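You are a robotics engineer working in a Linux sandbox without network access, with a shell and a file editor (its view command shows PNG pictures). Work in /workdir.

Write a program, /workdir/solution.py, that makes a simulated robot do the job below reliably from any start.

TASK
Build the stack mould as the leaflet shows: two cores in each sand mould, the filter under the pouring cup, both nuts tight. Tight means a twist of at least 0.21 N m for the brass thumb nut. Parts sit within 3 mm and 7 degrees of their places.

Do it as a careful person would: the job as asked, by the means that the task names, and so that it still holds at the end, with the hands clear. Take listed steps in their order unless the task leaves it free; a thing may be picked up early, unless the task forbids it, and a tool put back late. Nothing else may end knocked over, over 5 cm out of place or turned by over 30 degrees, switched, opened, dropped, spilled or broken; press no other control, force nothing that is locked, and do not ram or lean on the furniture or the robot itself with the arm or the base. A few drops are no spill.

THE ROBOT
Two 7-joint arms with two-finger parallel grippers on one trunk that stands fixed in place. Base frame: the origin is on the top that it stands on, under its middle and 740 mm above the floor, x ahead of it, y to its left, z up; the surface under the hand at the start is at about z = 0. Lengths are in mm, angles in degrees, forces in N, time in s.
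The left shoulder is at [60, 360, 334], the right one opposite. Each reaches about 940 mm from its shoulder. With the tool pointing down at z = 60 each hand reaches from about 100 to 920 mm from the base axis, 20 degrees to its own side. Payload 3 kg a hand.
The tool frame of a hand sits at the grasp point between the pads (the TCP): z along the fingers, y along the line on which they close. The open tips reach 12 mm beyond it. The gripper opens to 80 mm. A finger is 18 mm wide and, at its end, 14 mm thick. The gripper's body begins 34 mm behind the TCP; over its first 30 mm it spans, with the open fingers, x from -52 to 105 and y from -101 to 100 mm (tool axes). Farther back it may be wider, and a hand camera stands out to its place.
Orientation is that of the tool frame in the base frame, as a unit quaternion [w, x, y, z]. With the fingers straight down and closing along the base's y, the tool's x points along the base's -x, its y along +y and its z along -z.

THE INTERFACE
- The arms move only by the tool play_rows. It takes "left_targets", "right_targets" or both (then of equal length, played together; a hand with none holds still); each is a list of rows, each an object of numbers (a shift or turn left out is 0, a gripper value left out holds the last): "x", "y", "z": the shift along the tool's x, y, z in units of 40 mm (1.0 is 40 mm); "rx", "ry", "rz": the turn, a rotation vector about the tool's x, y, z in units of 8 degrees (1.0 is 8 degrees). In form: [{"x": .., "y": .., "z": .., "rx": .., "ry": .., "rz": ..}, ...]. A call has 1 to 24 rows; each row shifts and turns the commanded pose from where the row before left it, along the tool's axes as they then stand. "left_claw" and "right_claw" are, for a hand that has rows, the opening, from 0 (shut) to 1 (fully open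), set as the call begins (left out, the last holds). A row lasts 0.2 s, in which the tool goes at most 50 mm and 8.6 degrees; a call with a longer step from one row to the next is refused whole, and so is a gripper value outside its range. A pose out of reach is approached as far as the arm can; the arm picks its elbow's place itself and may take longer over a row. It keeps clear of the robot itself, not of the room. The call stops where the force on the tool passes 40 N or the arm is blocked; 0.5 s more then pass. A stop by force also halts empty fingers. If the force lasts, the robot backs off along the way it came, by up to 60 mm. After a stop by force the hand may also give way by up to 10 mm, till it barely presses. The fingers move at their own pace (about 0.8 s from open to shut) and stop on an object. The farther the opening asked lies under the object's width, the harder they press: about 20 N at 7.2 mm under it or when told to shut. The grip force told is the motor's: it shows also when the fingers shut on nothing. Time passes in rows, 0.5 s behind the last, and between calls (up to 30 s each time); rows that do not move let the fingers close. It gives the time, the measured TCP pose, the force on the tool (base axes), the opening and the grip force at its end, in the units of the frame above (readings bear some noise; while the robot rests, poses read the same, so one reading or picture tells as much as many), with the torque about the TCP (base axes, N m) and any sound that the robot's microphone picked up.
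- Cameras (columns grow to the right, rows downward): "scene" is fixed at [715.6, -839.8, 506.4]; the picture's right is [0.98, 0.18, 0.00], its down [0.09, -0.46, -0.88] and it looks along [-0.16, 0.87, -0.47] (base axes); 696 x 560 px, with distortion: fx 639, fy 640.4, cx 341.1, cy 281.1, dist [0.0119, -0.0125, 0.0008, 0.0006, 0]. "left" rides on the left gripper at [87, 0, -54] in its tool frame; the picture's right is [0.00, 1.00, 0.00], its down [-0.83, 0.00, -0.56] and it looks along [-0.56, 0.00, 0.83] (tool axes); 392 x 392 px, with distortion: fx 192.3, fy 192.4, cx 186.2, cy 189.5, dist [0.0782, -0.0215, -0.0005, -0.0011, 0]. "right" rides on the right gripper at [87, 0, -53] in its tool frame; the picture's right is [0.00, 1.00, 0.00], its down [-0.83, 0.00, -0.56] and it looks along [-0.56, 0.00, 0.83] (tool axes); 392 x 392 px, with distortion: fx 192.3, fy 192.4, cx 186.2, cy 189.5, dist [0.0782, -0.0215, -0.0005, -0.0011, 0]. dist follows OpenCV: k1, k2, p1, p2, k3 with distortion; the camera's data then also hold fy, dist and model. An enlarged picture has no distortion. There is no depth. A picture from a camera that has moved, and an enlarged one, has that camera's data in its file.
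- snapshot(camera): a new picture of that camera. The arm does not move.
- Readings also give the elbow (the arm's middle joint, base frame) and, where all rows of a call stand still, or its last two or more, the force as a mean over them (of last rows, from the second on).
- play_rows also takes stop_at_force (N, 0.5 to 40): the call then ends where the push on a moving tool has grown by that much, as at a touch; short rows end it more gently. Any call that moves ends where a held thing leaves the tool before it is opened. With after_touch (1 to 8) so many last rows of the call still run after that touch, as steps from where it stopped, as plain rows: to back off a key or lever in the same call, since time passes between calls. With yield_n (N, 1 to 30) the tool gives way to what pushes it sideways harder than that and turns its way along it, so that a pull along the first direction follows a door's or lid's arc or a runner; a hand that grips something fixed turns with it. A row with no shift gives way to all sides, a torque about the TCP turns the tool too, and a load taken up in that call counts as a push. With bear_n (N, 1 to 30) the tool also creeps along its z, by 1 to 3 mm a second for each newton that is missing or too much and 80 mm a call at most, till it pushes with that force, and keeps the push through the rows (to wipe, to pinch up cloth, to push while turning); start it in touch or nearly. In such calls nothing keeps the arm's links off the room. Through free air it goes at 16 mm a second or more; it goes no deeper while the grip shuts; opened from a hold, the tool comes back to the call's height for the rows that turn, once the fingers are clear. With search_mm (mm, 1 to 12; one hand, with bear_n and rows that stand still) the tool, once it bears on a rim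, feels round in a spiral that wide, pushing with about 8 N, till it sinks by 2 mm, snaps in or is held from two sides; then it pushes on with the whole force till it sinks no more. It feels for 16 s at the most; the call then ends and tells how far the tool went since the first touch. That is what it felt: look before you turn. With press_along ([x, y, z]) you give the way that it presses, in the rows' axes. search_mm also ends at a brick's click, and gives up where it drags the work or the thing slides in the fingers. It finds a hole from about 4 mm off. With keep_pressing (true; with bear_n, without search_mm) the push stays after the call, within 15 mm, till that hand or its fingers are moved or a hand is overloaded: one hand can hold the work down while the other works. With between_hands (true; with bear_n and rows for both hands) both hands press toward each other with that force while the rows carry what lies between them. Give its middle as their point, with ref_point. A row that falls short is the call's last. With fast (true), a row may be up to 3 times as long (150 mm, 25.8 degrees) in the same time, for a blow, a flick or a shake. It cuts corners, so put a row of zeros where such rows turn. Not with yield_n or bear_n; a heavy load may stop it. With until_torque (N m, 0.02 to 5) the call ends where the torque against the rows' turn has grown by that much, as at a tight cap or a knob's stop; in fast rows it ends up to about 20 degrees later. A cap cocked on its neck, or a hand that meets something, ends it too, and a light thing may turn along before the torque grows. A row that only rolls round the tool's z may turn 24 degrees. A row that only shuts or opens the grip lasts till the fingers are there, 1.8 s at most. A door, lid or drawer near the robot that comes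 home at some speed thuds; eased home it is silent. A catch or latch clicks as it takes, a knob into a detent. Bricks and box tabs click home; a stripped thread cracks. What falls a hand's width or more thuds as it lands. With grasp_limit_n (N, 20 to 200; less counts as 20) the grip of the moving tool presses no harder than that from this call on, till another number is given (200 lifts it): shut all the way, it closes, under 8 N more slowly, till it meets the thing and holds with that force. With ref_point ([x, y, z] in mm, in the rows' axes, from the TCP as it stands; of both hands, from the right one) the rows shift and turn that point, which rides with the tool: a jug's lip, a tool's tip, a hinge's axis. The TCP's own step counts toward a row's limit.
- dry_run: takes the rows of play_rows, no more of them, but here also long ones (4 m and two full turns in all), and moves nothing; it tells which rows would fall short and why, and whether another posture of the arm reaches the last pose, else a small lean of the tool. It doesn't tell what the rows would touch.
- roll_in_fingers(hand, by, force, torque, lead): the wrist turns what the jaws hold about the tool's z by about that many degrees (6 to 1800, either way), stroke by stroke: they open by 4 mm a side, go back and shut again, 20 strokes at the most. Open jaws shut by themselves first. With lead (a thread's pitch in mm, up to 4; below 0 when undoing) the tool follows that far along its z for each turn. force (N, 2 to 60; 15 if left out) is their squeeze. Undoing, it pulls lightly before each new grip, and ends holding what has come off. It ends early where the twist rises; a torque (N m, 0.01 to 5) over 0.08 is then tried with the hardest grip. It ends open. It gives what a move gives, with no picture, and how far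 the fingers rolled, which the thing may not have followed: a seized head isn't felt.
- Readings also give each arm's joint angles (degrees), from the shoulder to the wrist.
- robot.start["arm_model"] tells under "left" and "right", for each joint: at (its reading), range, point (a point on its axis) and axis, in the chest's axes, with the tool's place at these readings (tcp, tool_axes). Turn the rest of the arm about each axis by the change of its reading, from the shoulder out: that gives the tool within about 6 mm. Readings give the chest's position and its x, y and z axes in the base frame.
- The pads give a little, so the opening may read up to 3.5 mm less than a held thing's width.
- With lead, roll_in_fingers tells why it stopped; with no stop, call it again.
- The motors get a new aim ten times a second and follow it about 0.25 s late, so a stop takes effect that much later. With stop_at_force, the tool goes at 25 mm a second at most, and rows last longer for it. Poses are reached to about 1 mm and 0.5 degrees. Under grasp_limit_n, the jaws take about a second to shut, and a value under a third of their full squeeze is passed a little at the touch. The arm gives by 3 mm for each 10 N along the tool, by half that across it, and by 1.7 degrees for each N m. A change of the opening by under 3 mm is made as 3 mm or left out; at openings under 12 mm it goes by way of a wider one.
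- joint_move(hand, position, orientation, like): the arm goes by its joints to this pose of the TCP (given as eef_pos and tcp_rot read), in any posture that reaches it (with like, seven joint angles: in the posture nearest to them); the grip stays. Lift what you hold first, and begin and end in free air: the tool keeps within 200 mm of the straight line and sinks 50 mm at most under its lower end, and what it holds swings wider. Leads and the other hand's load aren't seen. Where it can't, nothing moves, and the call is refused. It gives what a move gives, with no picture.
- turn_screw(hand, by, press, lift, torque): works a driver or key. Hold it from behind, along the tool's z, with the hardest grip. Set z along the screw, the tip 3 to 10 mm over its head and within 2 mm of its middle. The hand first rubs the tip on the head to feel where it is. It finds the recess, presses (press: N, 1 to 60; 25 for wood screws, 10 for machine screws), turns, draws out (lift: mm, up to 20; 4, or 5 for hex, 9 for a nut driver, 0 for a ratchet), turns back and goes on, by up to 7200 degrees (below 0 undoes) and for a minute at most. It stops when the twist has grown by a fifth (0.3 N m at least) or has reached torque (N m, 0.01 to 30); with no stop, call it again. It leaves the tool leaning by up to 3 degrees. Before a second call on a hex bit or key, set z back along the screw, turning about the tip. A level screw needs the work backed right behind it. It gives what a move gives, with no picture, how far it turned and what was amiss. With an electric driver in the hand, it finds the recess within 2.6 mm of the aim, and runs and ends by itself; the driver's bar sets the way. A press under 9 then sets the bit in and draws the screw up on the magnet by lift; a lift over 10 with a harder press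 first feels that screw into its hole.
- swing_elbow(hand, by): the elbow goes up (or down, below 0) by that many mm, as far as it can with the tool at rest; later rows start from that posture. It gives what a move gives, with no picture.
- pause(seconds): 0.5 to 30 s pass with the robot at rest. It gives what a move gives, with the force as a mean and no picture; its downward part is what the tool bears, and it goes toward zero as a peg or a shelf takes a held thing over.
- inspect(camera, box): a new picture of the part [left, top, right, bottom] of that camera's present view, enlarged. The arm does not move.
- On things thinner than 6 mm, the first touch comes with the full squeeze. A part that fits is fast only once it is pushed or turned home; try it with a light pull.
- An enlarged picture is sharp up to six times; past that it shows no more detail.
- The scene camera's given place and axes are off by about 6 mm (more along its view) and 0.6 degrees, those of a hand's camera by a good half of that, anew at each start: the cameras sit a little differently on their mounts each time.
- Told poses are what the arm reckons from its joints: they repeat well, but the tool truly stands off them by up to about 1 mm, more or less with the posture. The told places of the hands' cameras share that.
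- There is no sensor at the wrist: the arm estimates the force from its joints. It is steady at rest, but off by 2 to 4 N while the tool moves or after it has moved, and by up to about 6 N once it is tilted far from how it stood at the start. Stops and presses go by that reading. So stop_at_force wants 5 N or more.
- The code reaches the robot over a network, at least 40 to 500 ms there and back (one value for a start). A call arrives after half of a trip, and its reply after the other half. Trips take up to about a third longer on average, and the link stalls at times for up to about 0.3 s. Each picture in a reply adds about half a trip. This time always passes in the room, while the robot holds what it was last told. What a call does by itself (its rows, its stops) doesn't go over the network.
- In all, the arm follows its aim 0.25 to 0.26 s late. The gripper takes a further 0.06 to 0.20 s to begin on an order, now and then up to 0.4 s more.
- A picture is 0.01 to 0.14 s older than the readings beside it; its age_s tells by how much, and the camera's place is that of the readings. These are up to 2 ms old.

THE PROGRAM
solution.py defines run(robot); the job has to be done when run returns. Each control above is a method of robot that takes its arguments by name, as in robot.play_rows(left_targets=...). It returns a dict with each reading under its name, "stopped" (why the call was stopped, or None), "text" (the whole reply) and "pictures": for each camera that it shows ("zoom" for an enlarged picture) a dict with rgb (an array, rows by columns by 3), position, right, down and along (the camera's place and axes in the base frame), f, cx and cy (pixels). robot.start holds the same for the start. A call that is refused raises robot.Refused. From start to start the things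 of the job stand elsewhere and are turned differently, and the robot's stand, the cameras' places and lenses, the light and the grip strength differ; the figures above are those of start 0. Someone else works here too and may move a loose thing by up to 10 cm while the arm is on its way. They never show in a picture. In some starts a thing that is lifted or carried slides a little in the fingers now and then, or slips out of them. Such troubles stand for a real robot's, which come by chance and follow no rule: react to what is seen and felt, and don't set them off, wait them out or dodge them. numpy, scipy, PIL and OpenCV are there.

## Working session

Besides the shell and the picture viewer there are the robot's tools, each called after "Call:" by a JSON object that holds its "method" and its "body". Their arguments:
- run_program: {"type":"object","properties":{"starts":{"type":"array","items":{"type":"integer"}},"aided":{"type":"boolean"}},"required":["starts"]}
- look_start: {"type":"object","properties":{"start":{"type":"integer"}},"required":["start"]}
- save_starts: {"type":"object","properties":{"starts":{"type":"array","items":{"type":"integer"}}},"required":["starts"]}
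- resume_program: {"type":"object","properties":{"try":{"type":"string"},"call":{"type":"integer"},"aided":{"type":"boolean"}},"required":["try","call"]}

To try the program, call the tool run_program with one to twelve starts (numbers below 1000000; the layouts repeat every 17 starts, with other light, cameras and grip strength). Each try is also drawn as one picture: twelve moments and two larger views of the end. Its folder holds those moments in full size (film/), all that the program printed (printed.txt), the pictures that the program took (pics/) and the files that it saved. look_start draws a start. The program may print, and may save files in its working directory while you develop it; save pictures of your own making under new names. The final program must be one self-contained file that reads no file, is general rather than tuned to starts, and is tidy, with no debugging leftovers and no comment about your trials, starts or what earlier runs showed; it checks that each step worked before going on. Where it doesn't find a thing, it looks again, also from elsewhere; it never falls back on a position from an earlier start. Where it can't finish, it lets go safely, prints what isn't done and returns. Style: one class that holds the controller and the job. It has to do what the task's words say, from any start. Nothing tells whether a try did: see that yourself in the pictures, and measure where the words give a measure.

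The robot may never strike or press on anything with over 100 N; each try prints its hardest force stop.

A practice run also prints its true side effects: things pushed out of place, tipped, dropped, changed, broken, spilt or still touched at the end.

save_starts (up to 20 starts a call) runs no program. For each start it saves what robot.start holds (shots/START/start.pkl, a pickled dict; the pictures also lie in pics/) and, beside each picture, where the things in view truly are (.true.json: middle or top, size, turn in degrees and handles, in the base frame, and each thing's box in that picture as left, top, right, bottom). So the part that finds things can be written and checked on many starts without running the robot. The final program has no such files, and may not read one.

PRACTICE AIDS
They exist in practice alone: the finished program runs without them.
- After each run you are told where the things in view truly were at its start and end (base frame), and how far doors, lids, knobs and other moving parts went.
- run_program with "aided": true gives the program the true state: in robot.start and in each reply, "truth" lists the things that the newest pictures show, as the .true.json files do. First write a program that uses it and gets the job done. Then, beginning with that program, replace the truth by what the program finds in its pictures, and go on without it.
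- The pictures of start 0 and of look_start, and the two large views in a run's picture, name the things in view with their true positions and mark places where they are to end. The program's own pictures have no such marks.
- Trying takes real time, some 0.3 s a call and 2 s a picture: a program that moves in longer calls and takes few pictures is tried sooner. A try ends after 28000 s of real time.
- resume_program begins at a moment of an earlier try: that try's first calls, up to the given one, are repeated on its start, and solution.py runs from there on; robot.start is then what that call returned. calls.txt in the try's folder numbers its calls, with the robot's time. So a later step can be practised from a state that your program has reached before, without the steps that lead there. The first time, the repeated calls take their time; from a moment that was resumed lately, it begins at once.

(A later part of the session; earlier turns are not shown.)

```bash
cd /workdir; sed -n 280,492p src/f_job.py
```

```text
        stations, axes = [], pitch(19) @ DOWN
        shift = min(self.surveys, 1) * 60 * np.array([np.cos(2.4 * self.surveys), np.sin(2.4 * self.surveys)])
        for place in STATIONS[hand]:
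            camera = (place[0] + min(shift[0], 0), place[1] + shift[1], 520)
            self.travel(frame(camera - (axes @ self.mount[hand])[:3, 3]) @ axes, 80)
            size = len(self.wide[hand].image)
            stations.append([self.zoom(size * np.array(spot), 0.174 * size) for spot in product((0, 0.5, 1), (0, 0.48))])
        if hand not in self.cast:
            self.cast[hand] = colour_cast(sum(stations, []))
        for view in sum(stations, []):
            view.labels = label(view, self.cast[hand])
        return stations

    def missing(self):
        """The kinds of which fewer are known, and well seen, than the leaflet needs."""
        need = [kind for kind, _, _ in {(step.kind, step.x, step.z) for step in leaflet()}]
        have = [t.kind for t in self.stack] + [t.kind for t in self.loose if t.studied or sure(t)]
        return [kind for kind in GRIPS if have.count(kind) < need.count(kind)]

    def shift_stack(self, thing, pose):
        """Gives one thing of the stack a new pose; the others go along."""
        shift = pose @ inv(thing.pose)
        for other in self.stack:
            other.pose = shift @ other.pose

    def find_base(self, stations, zone):
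        """Looks for the base where it was last seen, then round that place and all over."""
        def tried(pose):
            base = part('base', pose)
            load = [part(t.kind, pose @ inv(self.stack[0].pose) @ t.pose) for t in self.stack[1:]]
            views = showing(base, sum(stations, []))
            fit(base, views, (0, 0, 5, 8, 8, 0), 9, load)
            base.score, base.level = np.mean(sorted(fit(base, views, (0, 0, 3, 4, 4, 0), 4, load))[-2:] or 0), 0
            return base

        found = [tried(t.pose) for t in self.stack[:1]]
        if not found or found[0].score < 0.45:
            poses = [t.pose for views in stations for t in long_sightings(['base'], views, zone, [])]
            if len(self.stack) > 1:
                poses = [frame((x, y, 0)) @ self.stack[0].pose for x, y in product(range(-36, 37, 18), repeat=2)]
            found += map(tried, poses)
        base = max(found, key=lambda t: t.score + 0.05 * (t is found[0]), default=None)
        if base is None or base.score < 0.25:
            raise Mishap('the base is not found')
        self.stack = self.stack or [base]
        self.shift_stack(self.stack[0], base.pose)

    def take_stock(self, things, before):
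        """Adds things to the loose parts. Doubtful ones, and those seen only before, are studied if their kind is short."""
        for k, thing in enumerate(things):
            same = [t for t in before if t.studied and t.kind in alike(thing.kind) and norm(middle(t) - middle(thing)) < 8]
            things[k] = same[0] if same and not sure(thing) else thing
        doubtful = sorted((t for t in things if not t.studied and not sure(t)), key=lambda t: -t.score)
        self.loose += things
        for thing in doubtful + [t for t in before if vacant(t, self.stack + self.loose)]:
            self.forget(thing)
            if set(alike(thing.kind)) & set(self.missing()):
                self.loose.append(thing)
                if not self.study(thing) or not vacant(thing, self.others(thing)):
                    self.forget(thing)

    def survey(self):
        """Finds all parts that are not yet in their places, and the first time what else stands on the bench."""
        stations = self.overview(self.hand) + self.overview('left' if self.hand == 'right' else 'right')
        self.surveys += 1
        if self.past is None:
            past = past_table(stations)
            self.stack, zone = [], (past < 12) & clear_of_robot()
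            self.find_base(stations, zone)
            self.loose = [t for t in find_long_parts(stations, zone, self.stack) if t.score > 0.4]
            self.bench = bench_heights(stations, past, self.stack + self.loose)
            for hand in sorted(SIDE, key=lambda hand: hand != self.hand):
                self.calibrate(hand)
            self.past, self.loose = past_table(stations), []
        zone = (self.past < 12) & clear_of_robot()
        self.find_base(stations, zone)
        slabs = find_long_parts(stations, zone, self.stack)
        plain = [t for t in slabs if t.score > 0.4]
        if len(self.stack) == 1 and not self.tried:
            self.bench = bench_heights(stations, self.past, self.stack + plain)
        before, self.loose = self.loose, plain
        rounds = find_round_parts(stations, zone & (self.bench < 50), BOARD_TOP, self.ground(), self.stack + plain)
        self.loose = []
        self.take_stock(slabs + rounds, before)
        hosts = [t for t in self.stack if t.kind in LONG]
        for host in [t for t in self.loose if t.kind in LONG] + hosts[:1] + hosts[1:][-1:]:
            if set(self.missing()) - set(LONG):
                floor = BASE_TOP if host.kind == 'base' else middle(host)[2] + HEIGHT[host.kind] / 2
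                self.take_stock(find_round_parts(stations, footprint([host]), floor, self.ground(), self.stack + self.loose), [])
        self.update_room()

    # Picking

    def plans(self, thing, goal, resort):
        """Ways to bring a thing straight to the goal; as a second resort, to move it to a better place; as a third, to push it."""
        self.update_room(thing)
        there = widened(draw_heights(self.bench, self.loose)) if thing.kind == 'mould' else self.room
        for hand in SIDE:
            if resort == 1:
                yield from direct_plans(hand, thing, goal, self.room, there, self.tried)
            elif resort == 2 and thing.kind not in LONG:
                yield from staging_plans(hand, thing, self.room, self.past, self.tried)
            elif resort == 2 and underside(thing) < PILE_TOP + 5:
                yield from sliding_plans(hand, thing, self.room, self.tried)
                yield from hauling_plans(hand, thing, self.room, self.past, self.tried)
            elif underside(thing) < BASE_TOP + 8:
                yield from pushing_plans(hand, thing, self.room, self.past, self.tried)

    def plan(self, step):
        """The best way that the arms can go for a step; a part on top of another, or tipped over by the stack, is taken first."""
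        goal, under = self.goal(step), np.uint8(footprint(self.stack))
        things = sorted((t for t in self.loose if t.kind == step.kind), key=lambda t: norm(middle(t) - goal[:3, 3]))
        urgent = [t for t in things if middle(t)[2] > BOARD_TOP + HEIGHT[t.kind] / 2 + 9
                  or height_at(cv2.dilate(under, disc(50 * int(abs(t.pose[2, 2]) < 0.7))), carry(t.pose, skin(t.kind))).any()]
        for group, resort in product((urgent, things), (1, 2, 3)):
            for thing in group:
                for plan in sorted(self.plans(thing, goal, resort), key=lambda plan: plan.cost)[:12]:
                    above = [raised(pose, max(240 - pose[2, 3], 50)) for pose in (plan.pick, plan.place)]
                    self.use(plan.hand)
                    if self.reachable([above[0], plan.pick, above[0], above[1], plan.place]):
                        thing.pose, plan.thing = plan.pose, thing
                        return plan
        raise Mishap(f'no {step.kind} is found that can be gripped')

    def confirm(self, thing, views):
        """Measures a thing anew where it is believed to be; tells whether it is there and lies as believed."""
        found, others = part(thing.kind, thing.pose), self.others(thing)
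        if thing.kind in LONG:
            found.score = np.mean(fit(found, views, (3, 3, 3, 4, 4, 2), 5, others))
        elif abs(thing.pose[2, 2]) > 0.9999:
            found = recognise(thing.kind, middle(thing), views, underside(thing), others)
        else:
            found.score = np.mean(fit(found, views, (3, 3, 3, 2, 2, 1), 2.5, others))
        if found.score < 0.45 or found.pose[:3, 2] @ thing.pose[:3, 2] < 0.9:
            return False
        thing.pose = found.pose if thing.kind in LONG else frame(found.pose[:3, 3], turned_to(thing.pose, found.pose[:3, 2]))
        return True

    def reach_for(self, plan):
        """Brings the open fingers round the plan's thing, measuring it on the way down; tells whether it was there.

        A thing that is hidden from above is taken where it was just seen from the sides.
        """
        thing, grip, views = plan.thing, inv(plan.thing.pose) @ plan.pick, []
        clear = corners(thing)[:, 2].max() - carry(plan.pick, hand_points(plan.opening)[0])[:, 2].min() + 8
        self.update_room()
        self.travel(raised(plan.pick, clear + 45), plan.opening)
        for height in (clear, 0.6 * clear):
            view = self.look(corners(thing), 15)
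            if in_sight(thing, view, self.others(thing)) and self.confirm(thing, views + [view]):
                views.append(view)
            elif not views and not thing.hidden:
                return False
            if self.lower(raised(thing.pose @ grip, height), 5):
                raise Mishap(f'something is in the way over the {thing.kind}')
        plan.pick = thing.pose @ grip
        if self.lower(plan.pick, 3) and self.tool()[2, 3] > plan.pick[2, 3] + 2.5:
            raise Mishap(f'something is in the way beside the {thing.kind}')
        return True

    def grasp(self, plan):
        """Closes the fingers on the plan's thing."""
        thing = plan.thing
        self.forget(thing)
        self.update_room()
        self.held = part(thing.kind, inv(plan.pick) @ thing.pose)
        self.held.width, self.held.opening = plan.width, plan.opening
        if not height_at(footprint(self.stack), middle(thing)):
            self.origin = thing.pose
        self.play([self.tool()], grasp_limit_n=GRIPS[thing.kind].squeeze)
        if self.width() > plan.width + 2.5:
            self.release()
            raise Mishap(f'the {thing.kind} sits wrongly in the fingers')
        self.held.pose[[0, 2], 3] = (inv(self.tool()) @ thing.pose)[[0, 2], 3]

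    def measure_held(self, view, guided=False):
        """Finds how the held part sits in the fingers; returns the angle by which it has turned there.

        Of a part that the rods guide, only a turn between the pads and a slide along them count.
        """
        seen = Record(**{**vars(view), 'tool': np.eye(4), 'screens': [], 'gripper': Record(solid=view.gripper.solid, pose=np.eye(4))})
        held, long = self.held, self.held.kind in LONG
        tries = [part(held.kind, held.pose)]
        near = [part(t.kind, inv(view.tool) @ t.pose) for t in self.stack if t.kind in ('base', HOLDER.get(held.kind))]
        tries[0].score = fit(tries[0], [seen], (2, 4, 1, 2, 1, 2) if long else (0.5, 3, 0.5, 1.2, 0.3, 1.2), 4, near)[0]
        if tries[0].score < 0.6:
            for tilt, slide in product((-20, -13, -6, 0, 6, 13, 20), (0, 5)):
                tries.append(part(held.kind, frame((0, 0, slide + 5)) @ pitch(tilt) @ frame((0, 0, -5)) @ held.pose))
                tries[-1].score = fit(tries[-1], [seen], (1 + 3 * long, 5, 1, 4, 0.6 + long, 4), 5, near)[0] - 0.08
        best = max(tries, key=lambda t: t.score)
        if best.score < 0.35:
            raise Mishap(f'the {held.kind} is not seen in the fingers')
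        if guided:
            tip = Rotation.from_matrix(best.pose[:3, :3] @ held.pose[:3, :3].T).as_rotvec() * (0, 1, 0)
            best.pose = frame(np.where((1, 0, 1), best.pose[:3, 3], held.pose[:3, 3]), turn(tip) @ held.pose[:3, :3])
        change, held.pose = np.degrees(np.arccos(np.clip(best.pose[:3, 2] @ held.pose[:3, 2], -1, 1))), best.pose
        return change

    def held_corners(self):
        return carry(self.tool(), corners(self.held))

    def release(self):
        """Opens the fingers and draws the hand up; returns the part as it was left."""
        thing, self.opening[self.hand], self.held = part(self.held.kind, self.tool() @ self.held.pose), self.held.opening, None
        self.play([self.tool()])
        self.move(raised(self.tool(), 35), 12, 1)
        return thing

    def set_down(self, place):
        """Puts the held part on the bench, about where a tool pose leaves it."""
        self.travel(raised(place, 30))
        kind, before = self.held.kind, self.held.pose
        try:
```

```bash
cd /workdir; cat src/e_plan.py
```

```text
# -------------------------------------------------------------------------------------------- planning

SIDE = {'right': -1, 'left': 1}
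SHOULDER = {hand: np.array([60, 360 * side, 334]) for hand, side in SIDE.items()}
UPPER_ARM, FOREARM, WRIST_BACK, WRIST_OFFSET, NEAREST = 327, 393, 207, 88, 215
BOWL = 62 * np.array([axes[:, 2] for axes in axis_turns() if axes[2, 2] < 0.01])
DOWN = frame(axes=np.diag([-1.0, 1, -1]))
MARGINS, HAUL_LIFT, PUSH_GAP = (1, 3, 5, 7, 11, 17), 25, 10

# How each kind is held: the width between the pads, their opening round it, and the squeeze. For long parts also
# where the wall of a hollow can be pinched, and how thick it is. For round parts how far down the finger tips may
# go in its place, the height of its waist, and how far it may lean and still settle upright.
GRIPS = {
    'mould': Record(width=58, opening=68, squeeze=200, hollow=37, wall=12.4),
    'cover': Record(width=56, opening=70, squeeze=200, hollow=0, wall=15.4),
    'plate': Record(width=56, opening=70, squeeze=200, hollow=0, wall=7.5),
    'core': Record(width=16, opening=28, squeeze=20, floor=15.5, waist=16, lean=20),
    'filter': Record(width=30, opening=43, squeeze=20, floor=8, waist=11, lean=35),
    'collar': Record(width=22, opening=34, squeeze=20, floor=2, waist=8, lean=35),
    'nut': Record(width=29, opening=42, squeeze=20, floor=3, waist=11, lean=30),
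    'cup': Record(width=56, opening=70, squeeze=20, floor=38, waist=46, lean=15),
}


@lru_cache
def hand_points(opening):
    """Points on the faces of the fingers and on those of the rest of the hand, in the tool frame."""
    solid, fingers, body = hand_shape(opening, True), [], []
    for box in solid.boxes:
        group, step = (fingers, 4) if box[5] > -30 else (body, 8)
        group += product(*[np.linspace(a, b, int((b - a) / step) + 2) for a, b in box.reshape(3, 2)])
    (_, z0, z1, radius, _), = solid.cones
    body += [(radius * np.cos(a), radius * np.sin(a), z) for a in np.radians(range(0, 360, 10)) for z in np.arange(z1, z0, -12)]
    return [np.float32(points[distance(solid, points) > -0.5]) for points in (np.array(fingers), np.array(body))]


def skin(kind):
    """Points all over a part, in its own frame."""
    hull = np.vstack(SHAPES[kind].hulls)
    return np.float32(list(product(*[np.linspace(a, b, int((b - a) / 15) + 2) for a, b in zip(hull.min(axis=0), hull.max(axis=0))])))


def yaw_of(hand, poses):
    """The tool's turn about the vertical, and how far that is from the middle of the wrist's range."""
    neutral = heading((poses[..., :3, 3] - SHOULDER[hand]).T) - 45 * SIDE[hand]
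    twist = (heading(poses[..., :3, 1].T) - 90 - neutral + 180) % 360 - 180
    return neutral + twist, twist


def arm_joints(hand, poses, swivel=0):
    """For tool poses, with the elbow up or swivelled from there: the elbow, the wrist, and the way from the tool's axis to the wrist."""
    along, shoulder, swivel = poses[:, :3, 2], SHOULDER[hand], np.radians(swivel)
    back, elbow = poses[:, :3, 3] - WRIST_BACK * along, shoulder + (0, 0, 200)
    wrist = back
    for _ in range(3):
        offset = unit(np.cross(along, np.cross(elbow - wrist, along)))
        wrist = back + WRIST_OFFSET * offset
        span, way = norm(wrist - shoulder, axis=1, keepdims=True), unit(wrist - shoulder)
        foot = np.clip((span ** 2 + UPPER_ARM ** 2 - FOREARM ** 2) / (2 * span), -UPPER_ARM, UPPER_ARM)
        up = unit((0, 0, 1) - way * way[:, 2:])
        elbow = shoulder + foot * way + np.sqrt(UPPER_ARM ** 2 - foot ** 2) * (np.cos(swivel) * up + np.sin(swivel) * np.cross(way, up))
    return elbow, wrist, offset


def forearm(hand, poses, swivel):
    """Points on the underside of the forearm, which bulges inward at the wrist, as the elbow swivels either way."""
    balls = []
    for angle in (-swivel, 0, swivel):
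        elbow, wrist, offset = arm_joints(hand, poses, angle)
        upward, inward = unit(elbow - wrist), -SIDE[hand] * np.cross(poses[:, :3, 2], offset)
        balls += [wrist - 25 * offset] + [wrist + a * upward + b * inward for a, b in ((0, 80), (70, 70), (140, 40), (210, 0))]
    return np.float32(np.concatenate([ball[:, None] + BOWL for ball in balls], axis=1))


def strain(hand, poses):
    """How hard each tool pose is for the arm (inf: too hard)."""
    elbow, wrist, offset = arm_joints(hand, poses)
    along, out = poses[:, :3, 2], wrist - SHOULDER[hand]
    roll = np.degrees(np.arctan2(-(offset * poses[:, :3, 1]).sum(axis=1), (offset * poses[:, :3, 0]).sum(axis=1)))
    twist = np.maximum(np.abs(yaw_of(hand, poses)[1]), np.abs((180 - roll + 45 * SIDE[hand]) % 360 - 180))
    askew = np.degrees(np.arccos(np.clip((np.cross(along, offset) * unit(np.cross(elbow - wrist, out))).sum(axis=1), -1, 1)))
    span, across = norm(out, axis=1), np.maximum(-poses[:, 1, 3] * SIDE[hand], 0)
    near = np.minimum(norm(out[:, :2], axis=1), norm(wrist[:, :2], axis=1) + 60)
    strains = (twist / 140) ** 4 + (askew / 60) ** 2 + np.exp((span - 705) / 12) + np.exp((255 - near) / 25) + (across / 120) ** 2
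    return np.where((twist > 150) | (askew > 85) | (span > 714) | (near < NEAREST) | (across > 300), np.inf, strains)


def clear_of_robot():
    """Map of the places that lie far enough from the trunk and the shoulders for a hand to get there."""
    cells = np.moveaxis(np.indices(MAP_SIZE), 0, 2) + MAP_CORNER
    return np.all([norm(cells - place[:2] + (40, 0), axis=2) > 122 for place in (np.zeros(2), *SHOULDER.values())], axis=0)


def widened(heights):
    """A map of heights, widened by each of the MARGINS."""
    maps = [heights]
    for radius in np.diff([0, *MARGINS]):
        maps.append(cv2.dilate(maps[-1], disc(int(radius))))
    return maps[1:]


def lack(heights, poses, points):
    """How far each pose has to rise for its points to be over a map of heights."""
    points = points @ np.float32(poses[:, :3, :3].transpose(0, 2, 1)) + np.float32(poses[:, None, :3, 3])
    return (height_at(heights, points) - points[..., 2]).max(axis=1)


def lift_needed(hand, poses, opening, room, level, swivel=12):
    """How far each tool pose has to rise to keep the margin of a level; the fingers may come nearer."""
    (fingers, body), arm = hand_points(opening), forearm(hand, poses, swivel)
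    rest = np.maximum(lack(room[level], poses, body), (height_at(room[max(level, 3)], arm) - arm[..., 2]).max(axis=1))
    return np.maximum(rest + MARGINS[level], lack(room[max(level - 1, 0)], poses, fingers) + 0.5)


def cost(hand, poses, opening, room):
    """How bad each tool pose is, by the arm's strain, the hand's slant and the room round it; inf rules it out."""
    slant, roll = np.degrees(np.arccos(np.clip(-poses[:, 2, 2], -1, 1))), np.abs(poses[:, 2, 1])
    costs = np.where((slant < 56) & (roll < 0.35), strain(hand, poses) + (slant / 45) ** 2 + (roll / 0.2) ** 2, np.inf)
    live, margins = np.flatnonzero(np.isfinite(costs)), np.full(len(poses), 1e-9)
    for level in range(1, len(MARGINS)):
        if len(live):
            live = live[lift_needed(hand, poses[live], opening, room, level) <= 0]
            margins[live] = MARGINS[level]
    return np.where(margins > 1, costs + 12 / margins, np.inf)


def between(hand, start, goal, step, swing=8.0):
    """Tool poses from start to goal, at most step mm and swing degrees apart, turning the way the wrist allows."""
    yaws = [yaw_of(hand, pose)[0] for pose in (start, goal)]
    first, last = [(spin(-yaw) @ pose)[:3, :3] for yaw, pose in zip(yaws, (start, goal))]
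    tip, shift = Rotation.from_matrix(last @ first.T).as_rotvec(), goal[:3, 3] - start[:3, 3]
    count = 1 + int(max(norm(shift) / step, norm(np.degrees(tip) + [0, 0, yaws[1] - yaws[0]]) / swing))
    return [frame(start[:3, 3] + k * shift, spin(np.interp(k, (0, 1), yaws))[:3, :3] @ turn(k * tip) @ first)
            for k in np.arange(1, count + 1) / count]


def rows_through(poses):
    """The rows of play_rows that lead from the first pose through the others."""
    steps = [inv(a) @ b for a, b in zip(poses, poses[1:])]
    return [dict(zip(('x', 'y', 'z', 'rx', 'ry', 'rz'),
                     map(float, [*s[:3, 3] / 40, *np.degrees(Rotation.from_matrix(s[:3, :3]).as_rotvec()) / 8]))) for s in steps]


def pinch(height, tilt):
    """The tool's pose in a part's frame, when the pads meet it at this height and lean by tilt."""
    return frame((0, 0, height)) @ pitch(tilt) @ DOWN @ frame((0, 0, -5))


def pinch_down_to(floor, tilt):
    """The same, when the finger tips reach down to this height."""
    return pinch(floor + 7 * np.cos(np.radians(tilt)) + 9 * abs(np.sin(np.radians(tilt))), tilt)


def placing_grips(kind):
    """Tool poses in a part's frame with which it can be put in its place, each with a cost of its own."""
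    if kind == 'mould':
        return [(frame((-8, 1.8 * side, 29.5)) @ rolled(-12 * side) @ DOWN, 0) for side in (-1, 1)]
    if kind in LONG:
        height, offsets = (20, (0, 20, -20)) if kind == 'cover' else (13.5, (0, 25, -25, 50, -50, 62, -62))
        return [(frame((x, 0, height + 0.12 * abs(tilt))) @ pitch(tilt) @ DOWN, abs(x) / 40 + abs(tilt) / 30)
                for x, tilt in product(offsets, (-15, 0, 10, 20, 30))]
    return [(pinch_down_to(GRIPS[kind].floor, tilt), 0) for tilt in ([0] if kind == 'nut' else [-24, -16, -8, 0, 7, 14, 21, 28, 36, 45])]


def turned(pose, grip, kind):
    """The tool poses that a grip gives on a part, one for each way that the part can be turned and look the same."""
    return np.array([pose @ spin(yaw) @ grip for yaw in range(0, 360, 180 if kind in LONG else 6)])


def either_end(thing):
    """A part's pose and, if it may go either way up, the same pose reversed."""
    reverse = thing.pose @ frame((0, 0, HEIGHT[thing.kind])) @ pitch(180)
    return [thing.pose, reverse] if thing.kind in SYMMETRIC else [thing.pose]


def shunned(poses, tried):
    """Extra cost of tool poses for being like ones that were tried in vain."""
    return sum(3 * np.exp(-norm((poses - pose)[:, :3] * (2, 2, 2, 0.04), axis=(1, 2)) ** 2) for pose in tried)


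def direct_plans(hand, thing, goal, room, goal_room, tried):
    """Ways to take a part straight to the goal, each with the part's pose and the tool's poses there and at the goal."""
    hold = GRIPS[thing.kind]
    for pose, (grip, extra) in product(either_end(thing), placing_grips(thing.kind)):
        picks, places = turned(pose, grip, thing.kind), turned(goal, grip, thing.kind)
        costs = (cost(hand, picks, hold.opening, room) + shunned(picks, tried))[:, None] + extra
        if np.isfinite(costs).any():
            costs = costs + cost(hand, places, hold.opening, goal_room) + shunned(places, tried)
            costs += np.abs(yaw_of(hand, picks)[0][:, None] - yaw_of(hand, places)[0]) / 250
            for i, j in zip(*np.unravel_index(np.argsort(costs, axis=None)[:2], costs.shape)):
                if np.isfinite(costs[i, j]):
                    yield Record(cost=costs[i, j], hand=hand, pose=pose, pick=picks[i], place=places[j], final=True,
                                 width=hold.width, opening=hold.opening)


def gripping_cost(hand, kind, poses, room):
    """For each pose of a long part, the cost of the best grip with which it can be put in its place."""
    return np.min([cost(hand, poses @ spin(yaw) @ grip, GRIPS[kind].opening, room) + extra
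                   for (grip, extra), yaw in product(placing_grips(kind), (0, 180))], axis=0)


def blocked(thing, motions, heights):
    """Which motions would take a part farther into a map of heights than it seems to be already."""
    body = skin(thing.kind) * np.float32((0.97, 0.9, 1))
    return lack(heights, motions @ thing.pose, body) > np.clip(lack(heights, thing.pose[None], body)[0], 0, 40) + 3


def dragging_plans(hand, thing, picks, width, paths, later, room, tried):
    """For each pick, the best of several paths (of motions in the base frame) to take a part along; of width 0, it is pushed."""
    opening = width + 12 if width else 1
    for pick in picks[np.isfinite(cost(hand, picks, opening, room))] if len(paths) else ():
        costs = cost(hand, np.r_[[pick], np.vstack(paths) @ pick], opening, room)
        costs = costs[0] + shunned(pick[None], tried) + costs[1:].reshape(len(paths), -1).max(axis=1) + later
        if np.isfinite(costs.min()):
            path = paths[costs.argmin()]
            yield Record(cost=costs.min(), hand=hand, pose=thing.pose, pick=pick, place=path[-1] @ pick, path=path,
                         final=False, width=width, opening=opening)


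def sliding_plans(hand, thing, room, tried):
    """Ways to draw a long part, pinched by the wall of a hollow, to where there is room to grip it."""
    kind, hold = thing.kind, GRIPS[thing.kind]
    ways = np.array(list(product(range(-60, 61, 30), range(-60, 61, 10), [0]))) @ thing.pose[:3, :3].T * (1, 1, 0)
    free = ~np.any([blocked(thing, np.array([frame(k * way) for way in ways]), room[0]) for k in (0.33, 0.67, 1)], axis=0)
    borne = height_at(room[0], middle(thing) + 1.3 * ways) >= height_at(room[0], middle(thing))
    ways = ways[free & borne & (norm(ways, axis=1) > 1)]
    paths = np.reshape([frame(way + (0, 0, 1)) for way in ways], (-1, 1, 4, 4))
    later = gripping_cost(hand, kind, paths[:, 0] @ thing.pose, room) + norm(ways, axis=1) / 30
    picks = [turned(thing.pose, frame((x, side * (28 - hold.wall / 2), HEIGHT[kind] + 8)) @ pitch(tilt) @ DOWN, kind)
             for x, side, tilt in product({-hold.hollow, hold.hollow}, (-1, 1), (0, 12))]
    yield from dragging_plans(hand, thing, np.vstack(picks), hold.wall, paths, later, room, tried)


def hauling_plans(hand, thing, room, past, tried):
    """Ways to lift one end of a long part, pull it along and swing it round the other end, to where there is room to grip it."""
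    kind, obstacles = thing.kind, room[0] * (room[0] > BOARD_TOP)
    for end in (-1, 1):
        heel, ahead = carry(thing.pose, (-85 * end, 0, 0)), unit(end * thing.pose[:3, 0] * (1, 1, 0))
        tip_up = frame(heel, turn(np.cross(ahead, (0, 0, HAUL_LIFT / 160)))) @ frame(-heel)
        paths, later = [], []
        for pull, swing in product((0, 40, 80, 120), range(-75, 76, 15)):
            path = np.array([frame(heel + a * pull * ahead) @ spin(b * swing) @ frame(-heel)
                             for a, b in ((0, 0), (0.5, 0), (1, 0), (1, 0.33), (1, 0.67), (1, 1))])
            rest = frame((*carry(path[-1], middle(thing))[:2], 0)) @ spin(heading(ahead) + swing)
            if not blocked(thing, path @ tip_up, obstacles).any() and height_at(past, carry(rest, skin(kind))).max() < 0:
                paths.append(raised(path, HAUL_LIFT))
                rest = raised(rest, lack(room[0], rest[None], skin(kind))[0])
                later.append(gripping_cost(hand, kind, rest[None], room)[0] + pull / 30 + abs(swing) / 15 + rest[2, 3] / 10)
        level = frame(middle(thing), turned_to(thing.pose, np.cross(thing.pose[:3, 0], np.cross((0, 0, 1), thing.pose[:3, 0]))))
        picks = [pose @ frame((end * x, 0, -HEIGHT[kind] / 2)) @ spin(yaw) @ pinch_down_to(floor, tilt)
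                 for pose, x, floor, yaw, tilt in product((level, frame(middle(thing), thing.pose[:3, :3])), (66, 78, 87),
                                                          (1.5, HEIGHT[kind] / 3), (0, 180), (-15, 0, 15, 30, 45))]
        yield from dragging_plans(hand, thing, np.array(picks), 56, np.array(paths), np.array(later), room, tried)


def pushing_plans(hand, thing, room, past, tried):
    """Ways to push a part with the shut fingers, away from all that is tall; a long one by the middle of a side."""
    kind, centre, lengths = thing.kind, middle(thing), np.arange(20, 121, 20)
    clearance = np.minimum(cv2.distanceTransform(np.uint8(room[0] < 45), cv2.DIST_L2, 3), 130)
    for bearing in heading(thing.pose[:3, 0]) + np.arange(0, 360, 90 if kind in LONG else 15):
        ahead = spin(bearing)[:3, 0]
        motions = np.array([frame(length * ahead) for length in lengths])
        ends = centre + motions[:, :3, 3]
        free = ~np.logical_or.accumulate(blocked(thing, motions, room[0]) | (height_at(past, ends + 60 * ahead) > -20))
        later = 50 - height_at(clearance, ends) / 6 - lengths / 40
        if kind in LONG:
            later = np.minimum(later, gripping_cost(hand, kind, motions @ thing.pose, room) + 10 + lengths / 30)
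        paths = np.array([[frame(share * (length + PUSH_GAP) * ahead) for share in (0.25, 0.5, 0.75, 1)] for length in lengths])
        spot = centre - (((centre - corners(thing)) @ ahead).max() + PUSH_GAP + 14) * ahead
        picks = np.array([frame(spot) @ spin(bearing + yaw) @ pinch_down_to(0, tilt)
                          for yaw, tilt in product(range(0, 360, 90), (-22, -11, 0, 15, 30, 45))])
        drops = np.minimum(-lack(room[1], picks, hand_points(1)[0]) - 2, 0.35 * HEIGHT[kind])
        picks[:, 2, 3] -= drops
        yield from dragging_plans(hand, thing, picks[drops > -4.5], 0, paths[free], later[free], room, tried)


def free_spots(hand, near, room, past):
    """Some flat, free places on the bench within easy reach, near a given one."""
    low, high = cv2.erode(room[-1], np.ones((25, 25))), cv2.dilate(room[-1], np.ones((25, 25)))
    flat = (high == low) & (high <= BOARD_TOP) & (cv2.erode(room[0], np.ones((51, 51))) == high) & (past < -70)
    places = 40 * np.argwhere(flat[::40, ::40]) + MAP_CORNER
    out = norm(places - SHOULDER[hand][:2], axis=1)
    places = places[(out > 330) & (out < 680) & (places[:, 0] > 200) & (np.abs(places[:, 1] - SHOULDER[hand][1]) < 380)]
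    places = places[np.argsort(norm(places - near[:2], axis=1))][:24:3]
    return np.c_[places, height_at(high, places)]


def resting_poses(hand, kind, grip, opening, places, room, tried):
    """The best tool pose to set down a round part held with a grip on one of the places, with its cost.

    The part is to settle upright; failing that, it is laid on its side, or else on its head, to be taken anew.
    """
    best, grip = (np.inf, None), spin(90 - heading(grip[:3, int(abs(grip[2, 1]) < 0.7)])) @ grip
    for tilt in [t for t in (0, 8, -8, 14, -14, 20, -20, 28, -28, 35, -35) if abs(t) <= GRIPS[kind].lean] + [90, -90, 105, -105, 180]:
        lying = raised(pitch(tilt), -underside(part(kind, pitch(tilt))))
        if (lying @ grip)[2, 2] < -0.55 and len(places):
            lying = raised(lying, np.clip(lack(np.zeros(MAP_SIZE, np.uint8), (lying @ grip)[None], hand_points(0)[0])[0] + 1, 0, 3))
            poses = np.array([frame(place) @ spin(yaw) @ lying @ grip for place in places for yaw in range(0, 360, 30)])
            costs = cost(hand, poses, opening, room) + shunned(poses, tried) + min(2.5 * (tilt / GRIPS[kind].lean) ** 2, abs(tilt) / 6)
            best = min(best, (costs.min(), poses[costs.argmin()]), key=lambda option: option[0])
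    return best


def staging_plans(hand, thing, room, past, tried):
    """Ways to move a round part that lies badly to a free place; one on its side may also be taken by its ends."""
    kind, hold, places = thing.kind, GRIPS[thing.kind], free_spots(hand, middle(thing), room, past)
    grips = [(pose, pinch(hold.waist, tilt) @ frame((x, 0, 0)), hold.width)
             for pose, x in product(either_end(thing), (0, -5, 5)) for tilt in range(-180, 180, 12 if x else 4)]
    grips += [(thing.pose, frame((0, 0, HEIGHT[kind] / 2)) @ rolled(side) @ frame((x, 0, -5)), HEIGHT[kind])
              for side, x in product((-90, 90), (-5, 0, 5))]
    for pose, grip, width in grips:
        picks, opening = turned(pose, grip, kind), hold.opening - hold.width + width
        picks = picks[(picks[:, 2, 2] < -0.55) & (np.abs(picks[:, 2, 1]) < 0.35)]
        if len(picks):
            lifts = np.clip(lack(room[2], picks, hand_points(opening)[0]) + 1.2, 0, 6)
            picks[:, 2, 3] += lifts
            aside = abs((inv(grip) @ (0, 0, hold.waist, 1))[0])
            costs = cost(hand, picks, opening, room) + lifts / 8 + aside / 2.5 + shunned(picks, tried)
            if np.isfinite(costs.min()):
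                pick = picks[costs.argmin()]
                extra, place = resting_poses(hand, kind, inv(pose) @ pick, opening, places, room, tried)
                if np.isfinite(extra):
                    yield Record(cost=costs.min() + extra, hand=hand, pose=pose, pick=pick, place=place, final=False,
                                 width=width, opening=opening)
```

```bash
cd /workdir; cat src/a_head.py src/b_shapes.py src/c_vision.py
```

```text
"""Builds the stack mould as the leaflet shows.

The hand cameras find the parts by colour and measure them by fitting their shapes to the edges in the
pictures. Each part is measured before it is gripped, in the fingers, and in its place. Grips are chosen by
the room they leave the hand; a part that lies badly is first stood up on a free spot. Lengths are in mm,
angles in degrees, and poses are 4 x 4 matrices in the base frame.
"""
from functools import lru_cache
from itertools import product
from types import SimpleNamespace as Record

import cv2
import numpy as np
from numpy.linalg import inv, norm
from scipy import ndimage
from scipy.spatial.transform import Rotation


# ---------------------------------------------------------------------------------------------- shapes

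def shape(boxes=(), cones=(), bores=()):
    """A solid of boxes (x0, x1, y0, y1, z0, z1) and upright cones (x, z0, z1, r0, r1), less bores (as cones)."""
    a = np.linspace(0, 2 * np.pi, 20, endpoint=False)
    hulls = [np.array(list(product(b[:2], b[2:4], b[4:]))) for b in boxes]
    hulls += [np.vstack([np.c_[x + r * np.cos(a), r * np.sin(a), z + 0 * a] for z, r in ((z0, r0), (z1, r1))])
              for x, z0, z1, r0, r1 in cones]
    return Record(boxes=np.reshape(boxes, (-1, 6)), cones=np.reshape(cones, (-1, 5)), bores=np.reshape(bores, (-1, 5)),
                  hulls=hulls, extent=norm(np.ptp(np.vstack(hulls), axis=0)[1:]) / 2)


def lathe(profile, places=(0,)):
    """The cones of a round body with this profile of (z, radius) points, one body at each x of places."""
    return [(x, z0, z1, r0, r1) for x in places for (z0, r0), (z1, r1) in zip(profile, profile[1:]) if z1 > z0]


def slab(height, bores):
    """One of the long parts that go over the rods."""
    return shape([(-90, 90, -28, 28, 0, height)], bores=bores + lathe([(-1, 4.9), (height + 1, 4.9)], RODS))


RODS, SEATS = (-75, 75), (-37, 37)
ROD_TOP, THREAD_FOOT, BASE_TOP, BOARD_TOP, SEAT_DEPTH, RECESS_DEPTH = 194, 167.5, 17, 10, 14, 6
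SHAPES = {
    'base': shape([(-110, 110, -55, 55, 0, BASE_TOP)], lathe([(BASE_TOP, 4), (192.8, 4), (ROD_TOP, 2.9)], RODS)),
    'tips': shape(cones=lathe([(164, 4), (192.8, 4), (ROD_TOP, 2.9)], RODS)),
    'mould': slab(28, lathe([(-1, 6), (29, 6)]) + lathe([(14, 8.35), (20, 8.35), (20, 18), (29, 18)], SEATS)),
    'cover': slab(24, lathe([(-1, 6), (18, 6), (18, 15.5), (25, 15.5)])),
    'plate': slab(8, lathe([(-1, 22.4), (9, 22.4)])),
    'stands': shape([(x - 4, x + 4, -20, 20, -10, 0) for x in (-50, 50)]),
    'core': shape(cones=lathe([(0, 6.5), (1.5, 8), (22.5, 8), (24, 6.5)])),
    'filter': shape(cones=lathe([(0, 14), (1, 15), (17, 15), (18, 14)])),
    'collar': shape(cones=lathe([(0, 11), (12, 11)]), bores=lathe([(-1, 5.9), (1, 4.7), (11, 4.7), (13, 5.9)])),
    'nut': shape(cones=lathe([(0, 8.5), (4.8, 8.5), (4.8, 14.7), (14.6, 14.3)]),
                 bores=lathe([(-1, 4.4), (16, 4.4)])),
    'cup': shape(cones=lathe([(0, 21), (22, 21), (42, 28), (52, 28)]),
                 bores=lathe([(-1, 16.5), (22, 16.5), (42, 23.5), (53, 23.5)])),
}


def hand_shape(opening, with_camera=False):
    """The gripper with its wrist, in the tool frame."""
    w = opening / 2
    boxes = [(-21, 21, -102, 102, -65, -34), (-32, 32, -102, 102, -107, -55), (-52, -30, -16, 16, -87, -47),
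             (-32, 32, -95, 95, -160, -107)]
    if with_camera:
        boxes += [(30, 58, -5, 5, -112, -78), (58, 73, -5, 5, -100, -70), (73, 96, -5, 5, -96, -62),
                  (76, 110, -14, 14, -83, -55), (88, 104, -14, 14, -55, -47)]
    for y0, y1, z0, z1, x in ((w, w + 14, -8, 12, 9), (w + 3, w + 21, -20, -8, 10), (w + 6, w + 28, -36, -20, 11)):
        boxes += [(-x, x, y0, y1, z0, z1), (-x, x, -y1, -y0, z0, z1)]
    return shape(boxes, [(0, -270, -107, 48, 46)])


# -------------------------------------------------------------------------------------------- geometry

def frame(place=(0, 0, 0), axes=np.eye(3)):
    pose = np.eye(4)
    pose[:3, :3], pose[:3, 3] = axes, place
    return pose


def turn(vector):
    """Rotation matrix of a rotation vector in radians."""
    return Rotation.from_rotvec(vector).as_matrix()


def spin(yaw):
    return frame(axes=turn([0, 0, np.radians(yaw)]))


def pitch(tilt):
    return frame(axes=turn([0, np.radians(tilt), 0]))


def rolled(angle):
    return frame(axes=turn([np.radians(angle), 0, 0]))


def turned_to(pose, axis):
    """A pose's axes, turned the shortest way till its z lies along an axis."""
    normal = np.cross(pose[:3, 2], axis)
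    return turn(unit(normal) * np.arctan2(norm(normal), pose[:3, 2] @ axis)) @ pose[:3, :3]


def raised(pose, by):
    return frame((0, 0, by)) @ pose


def halfway(a, b):
    return frame((a[:3, 3] + b[:3, 3]) / 2, Rotation.from_matrix([a[:3, :3], b[:3, :3]]).mean().as_matrix())


def carry(pose, points):
    return np.asarray(points, float) @ pose[:3, :3].T + pose[:3, 3]


def unit(v):
    return v / (norm(v, axis=-1, keepdims=True) + 1e-12)


def heading(v):
    return np.degrees(np.arctan2(v[1], v[0]))


def lean(pose):
    """Angle between a pose's z axis and the vertical."""
    return np.degrees(np.arccos(np.clip(pose[2, 2], -1, 1)))


def distance(solid, points):
    """Signed distance of points, given in a solid's own frame, from its surface."""
    def nearest(gaps):
        outside = np.sqrt(sum(np.maximum(g, 0) ** 2 for g in gaps))
        return (outside + np.minimum(np.maximum.reduce(gaps), 0)).min(axis=1, initial=1e6)

    def cones(c):
        radius = c[:, 3] + (c[:, 4] - c[:, 3]) * np.clip((z - c[:, 1]) / (c[:, 2] - c[:, 1]), 0, 1)
        return nearest([np.hypot(x - c[:, 0], y) - radius, np.maximum(c[:, 1] - z, z - c[:, 2])]) if len(c) else 1e6

    x, y, z = points.T[:, :, None]
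    b = solid.boxes
    boxes = nearest([np.maximum(b[:, 2 * k] - v, v - b[:, 2 * k + 1]) for k, v in enumerate((x, y, z))]) if len(b) else 1e6
    return np.maximum(np.minimum(boxes, cones(solid.cones)), -cones(solid.bores))


def contours(solid, eye):
    """Points and directions along a solid's edges and along its outline as seen from eye, in its own frame."""
    points, ways = [], []

    def line(a, b):
        a, b = np.array(a, float), np.array(b, float)
        count = int(np.clip(norm(b - a) / 1.5, 1, 30))
        points.append(a + (b - a) * (np.arange(count)[:, None] + 0.5) / count)
        ways.append(np.tile(unit(b - a), (count, 1)))

    for box in solid.boxes:
        for k, corner in product(range(3), product((0, 1), repeat=3)):
            if not corner[k]:
                line(*[[box[2 * i] if not (corner[i] or (i == k and end)) else box[2 * i + 1] for i in range(3)]
                       for end in (0, 1)])
    for x, z0, z1, r0, r1 in solid.cones:
        reach = np.hypot(eye[0] - x, eye[1]) + 1e-9
        cosine = (r0 + (r1 - r0) * (eye[2] - z0) / (z1 - z0)) / reach
        if abs(cosine) < 1:
            for a in np.arctan2(eye[1], eye[0] - x) + np.arccos(cosine) * np.array([-1, 1]):
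                line((x + r0 * np.cos(a), r0 * np.sin(a), z0), (x + r1 * np.cos(a), r1 * np.sin(a), z1))
    top = max([*solid.boxes[:, 5], *solid.cones[:, 2]])
    rings = {(x, z, np.interp(z, (z0, z1), (r0, r1)))
             for x, z0, z1, r0, r1 in [*solid.cones, *solid.bores] for z in (max(z0, 0), min(z1, top))}
    for x, z, r in sorted(rings):
        a = np.linspace(0, 2 * np.pi, int(np.clip(4 * r, 16, 40)), endpoint=False)
        points.append(np.c_[x + r * np.cos(a), r * np.sin(a), np.full_like(a, z)])
        ways.append(np.c_[-np.sin(a), np.cos(a), 0 * a])
    points, ways = np.vstack(points), np.vstack(ways)
    real = np.abs(distance(solid, points)) < 0.3
    return points[real], ways[real]


def unobstructed(points, eye, things):
    """Which points can be seen from eye past the things, found by stepping along each line of sight."""
    ways, far = unit(eye - points), norm(eye - points, axis=1)
    seen = np.ones(len(points), bool)
    for thing in things:
        inward = inv(thing.pose)
        starts, steps = carry(inward, points), ways @ inward[:3, :3].T
        gone, live = np.full(len(points), 0.8), np.flatnonzero(seen)
        for k in range(24):
            gap = distance(thing.solid, starts[live] + gone[live, None] * steps[live])
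            seen[live[gap < -0.12]] = False
            gone[live] += np.maximum(gap, 0.6 + 0.25 * k)
            live = live[(gap >= -0.12) & (gone[live] < far[live] - 30)]
            if not len(live):
                break
    return seen


HEIGHT = {kind: max([*s.boxes[:, 5], *s.cones[:, 2]]) for kind, s in SHAPES.items()}
EDGE_CONTRAST = 6
LONG, SYMMETRIC = ('base', 'mould', 'cover', 'plate'), ('core', 'collar', 'filter')


def part(kind, pose):
    return Record(kind=kind, solid=SHAPES[kind], pose=pose, score=0, studied=False, hidden=False)


def middle(thing):
    return carry(thing.pose, (0, 0, HEIGHT[thing.kind] / 2))


def corners(thing):
    return carry(thing.pose, np.vstack(thing.solid.hulls))


def underside(thing):
    return corners(thing)[:, 2].min()


def alike(kind):
    """The kinds that look like this one from afar."""
    return SYMMETRIC if kind in SYMMETRIC else (kind,)


# ---------------------------------------------------------------------------------------------- vision

def told_camera(picture):
    axes = Rotation.from_matrix(np.c_[picture['right'], picture['down'], picture['along']])
    return frame(picture['position'], axes.as_matrix())


def camera_of(view):
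    """Where the camera stood for a view: as told, with the correction found for its mount."""
    return view.tool @ view.correction @ view.mount


def project(view, points):
    local = carry(inv(camera_of(view)), points)
    depth = np.maximum(local[..., 2:], 1)
    return view.f * local[..., :2] / depth + view.centre, depth[..., 0]


def sample(image, pixels):
    return cv2.remap(image, np.float32(pixels), None, cv2.INTER_LINEAR, borderMode=cv2.BORDER_REPLICATE)


def find_edges(thing, view, others, span):
    """Looks for picture edges up to span mm to either side of each visible contour point of a thing."""
    eye = camera_of(view)[:3, 3]
    local, ways = contours(thing.solid, carry(inv(thing.pose), eye))
    points = carry(thing.pose, local)
    pixels, depth = project(view, points)
    along = project(view, points + 0.5 * ways @ thing.pose[:3, :3].T)[0] - pixels
    keep = np.flatnonzero((np.abs(pixels - view.image.shape[0] / 2) < view.image.shape[0] / 2 - 4).all(axis=1)
                          & (depth > 30) & (norm(along, axis=1) > 0.12 * view.f / depth))
    keep = keep[unobstructed(points[keep], eye, [thing, view.gripper, *view.screens, *others])]
    if len(keep) < 4:
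        return None
    pixels, along, scale = pixels[keep], unit(along[keep]), view.f / depth[keep]
    across = along @ [[0, 1], [-1, 0]]
    half = int(np.clip(span * np.median(scale), 3, 45)) + 2
    offsets = np.arange(-half, half + 1)
    line = pixels[:, None] + offsets[:, None] * across[:, None]
    profile = sum(sample(view.image, line + s * along[:, None]) for s in (-1.5, 0, 1.5)) / 3
    slope = norm(profile[:, 2:] - profile[:, :-2], axis=2)
    before, peak, after = slope[:, :-2], slope[:, 1:-1], slope[:, 2:]
    strength = (peak > before) * (peak >= after) * peak ** 3 / (peak ** 3 + EDGE_CONTRAST ** 3)
    where = offsets[2:-2] + 0.5 * (after - before) / np.maximum(2 * peak - before - after, 1e-3).clip(min=np.abs(after - before))
    return Record(view=view, local=local[keep], pixels=pixels, across=across, scale=scale, where=where, strength=strength)


def in_sight(thing, view, others):
    """Whether the others leave at least half of a thing's contours to be seen."""
    alone, among = [find_edges(thing, view, screens, 1) for screens in ([], others)]
    return among is not None and 2 * len(among.local) >= len(alone.local)


def fit(thing, views, slack, span, others=(), calibrate=False):
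    """Moves a thing so that its contours meet the edges in the views; returns the share that do, per view.

    slack tells how far it may turn (degrees) and shift (mm) about and along the base's axes. With calibrate,
    the correction of the views' camera mount is found along with it.
    """
    slack = np.r_[np.radians(slack[:3]), slack[3:], np.array([0.01] * 3 + [5] * 3) * calibrate] + 1e-6
    moved, support = np.zeros(12), np.zeros(len(views))
    for width in [span / 3 ** k for k in range(3) if span / 3 ** k > 1.5] + [1.3]:
        edges = [find_edges(thing, view, others, 1.5 * width) for view in views]
        for blur in np.geomspace(0.7 * width, 0.2 * width, 5):
            pivot = middle(thing)
            matrix, vector = np.diag(slack ** -2), -moved / slack ** 2
            for k, e in enumerate(edges):
                if e is None:
                    continue
                points, camera = carry(thing.pose, e.local), camera_of(e.view)
                pixels, depth = project(e.view, points)
                gaps = e.where - ((pixels - e.pixels) * e.across).sum(axis=1, keepdims=True)
                sigma = np.maximum(blur * e.scale, 0.7)
                pull = e.strength * np.exp(-0.5 * (gaps / sigma[:, None]) ** 2)
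                total = pull.sum(axis=1)
                support[k] = np.mean(np.minimum(total, 1))
                inward = -((pixels - e.view.centre) * e.across).sum(axis=1)
                push = np.c_[e.view.f * e.across, inward] @ camera[:3, :3].T / depth[:, None]
                tool = e.view.tool
                jacobian = np.c_[np.cross(points - pivot, push), push,
                                 -np.cross(points - tool[:3, 3], push) @ tool[:3, :3], -push @ tool[:3, :3]]
                weight = 0.1 / (sigma ** 2 * (total + 0.15))
                matrix += (jacobian.T * (weight * total)) @ jacobian
                vector += jacobian.T @ (weight * (pull * gaps).sum(axis=1))
            step = np.linalg.solve(matrix, vector)
            moved += step
            thing.pose = frame(pivot + step[3:6], turn(step[:3])) @ frame(-pivot) @ thing.pose
            if calibrate:
                views[0].correction[:] = frame(step[9:], turn(step[6:9])) @ views[0].correction
    return support
```

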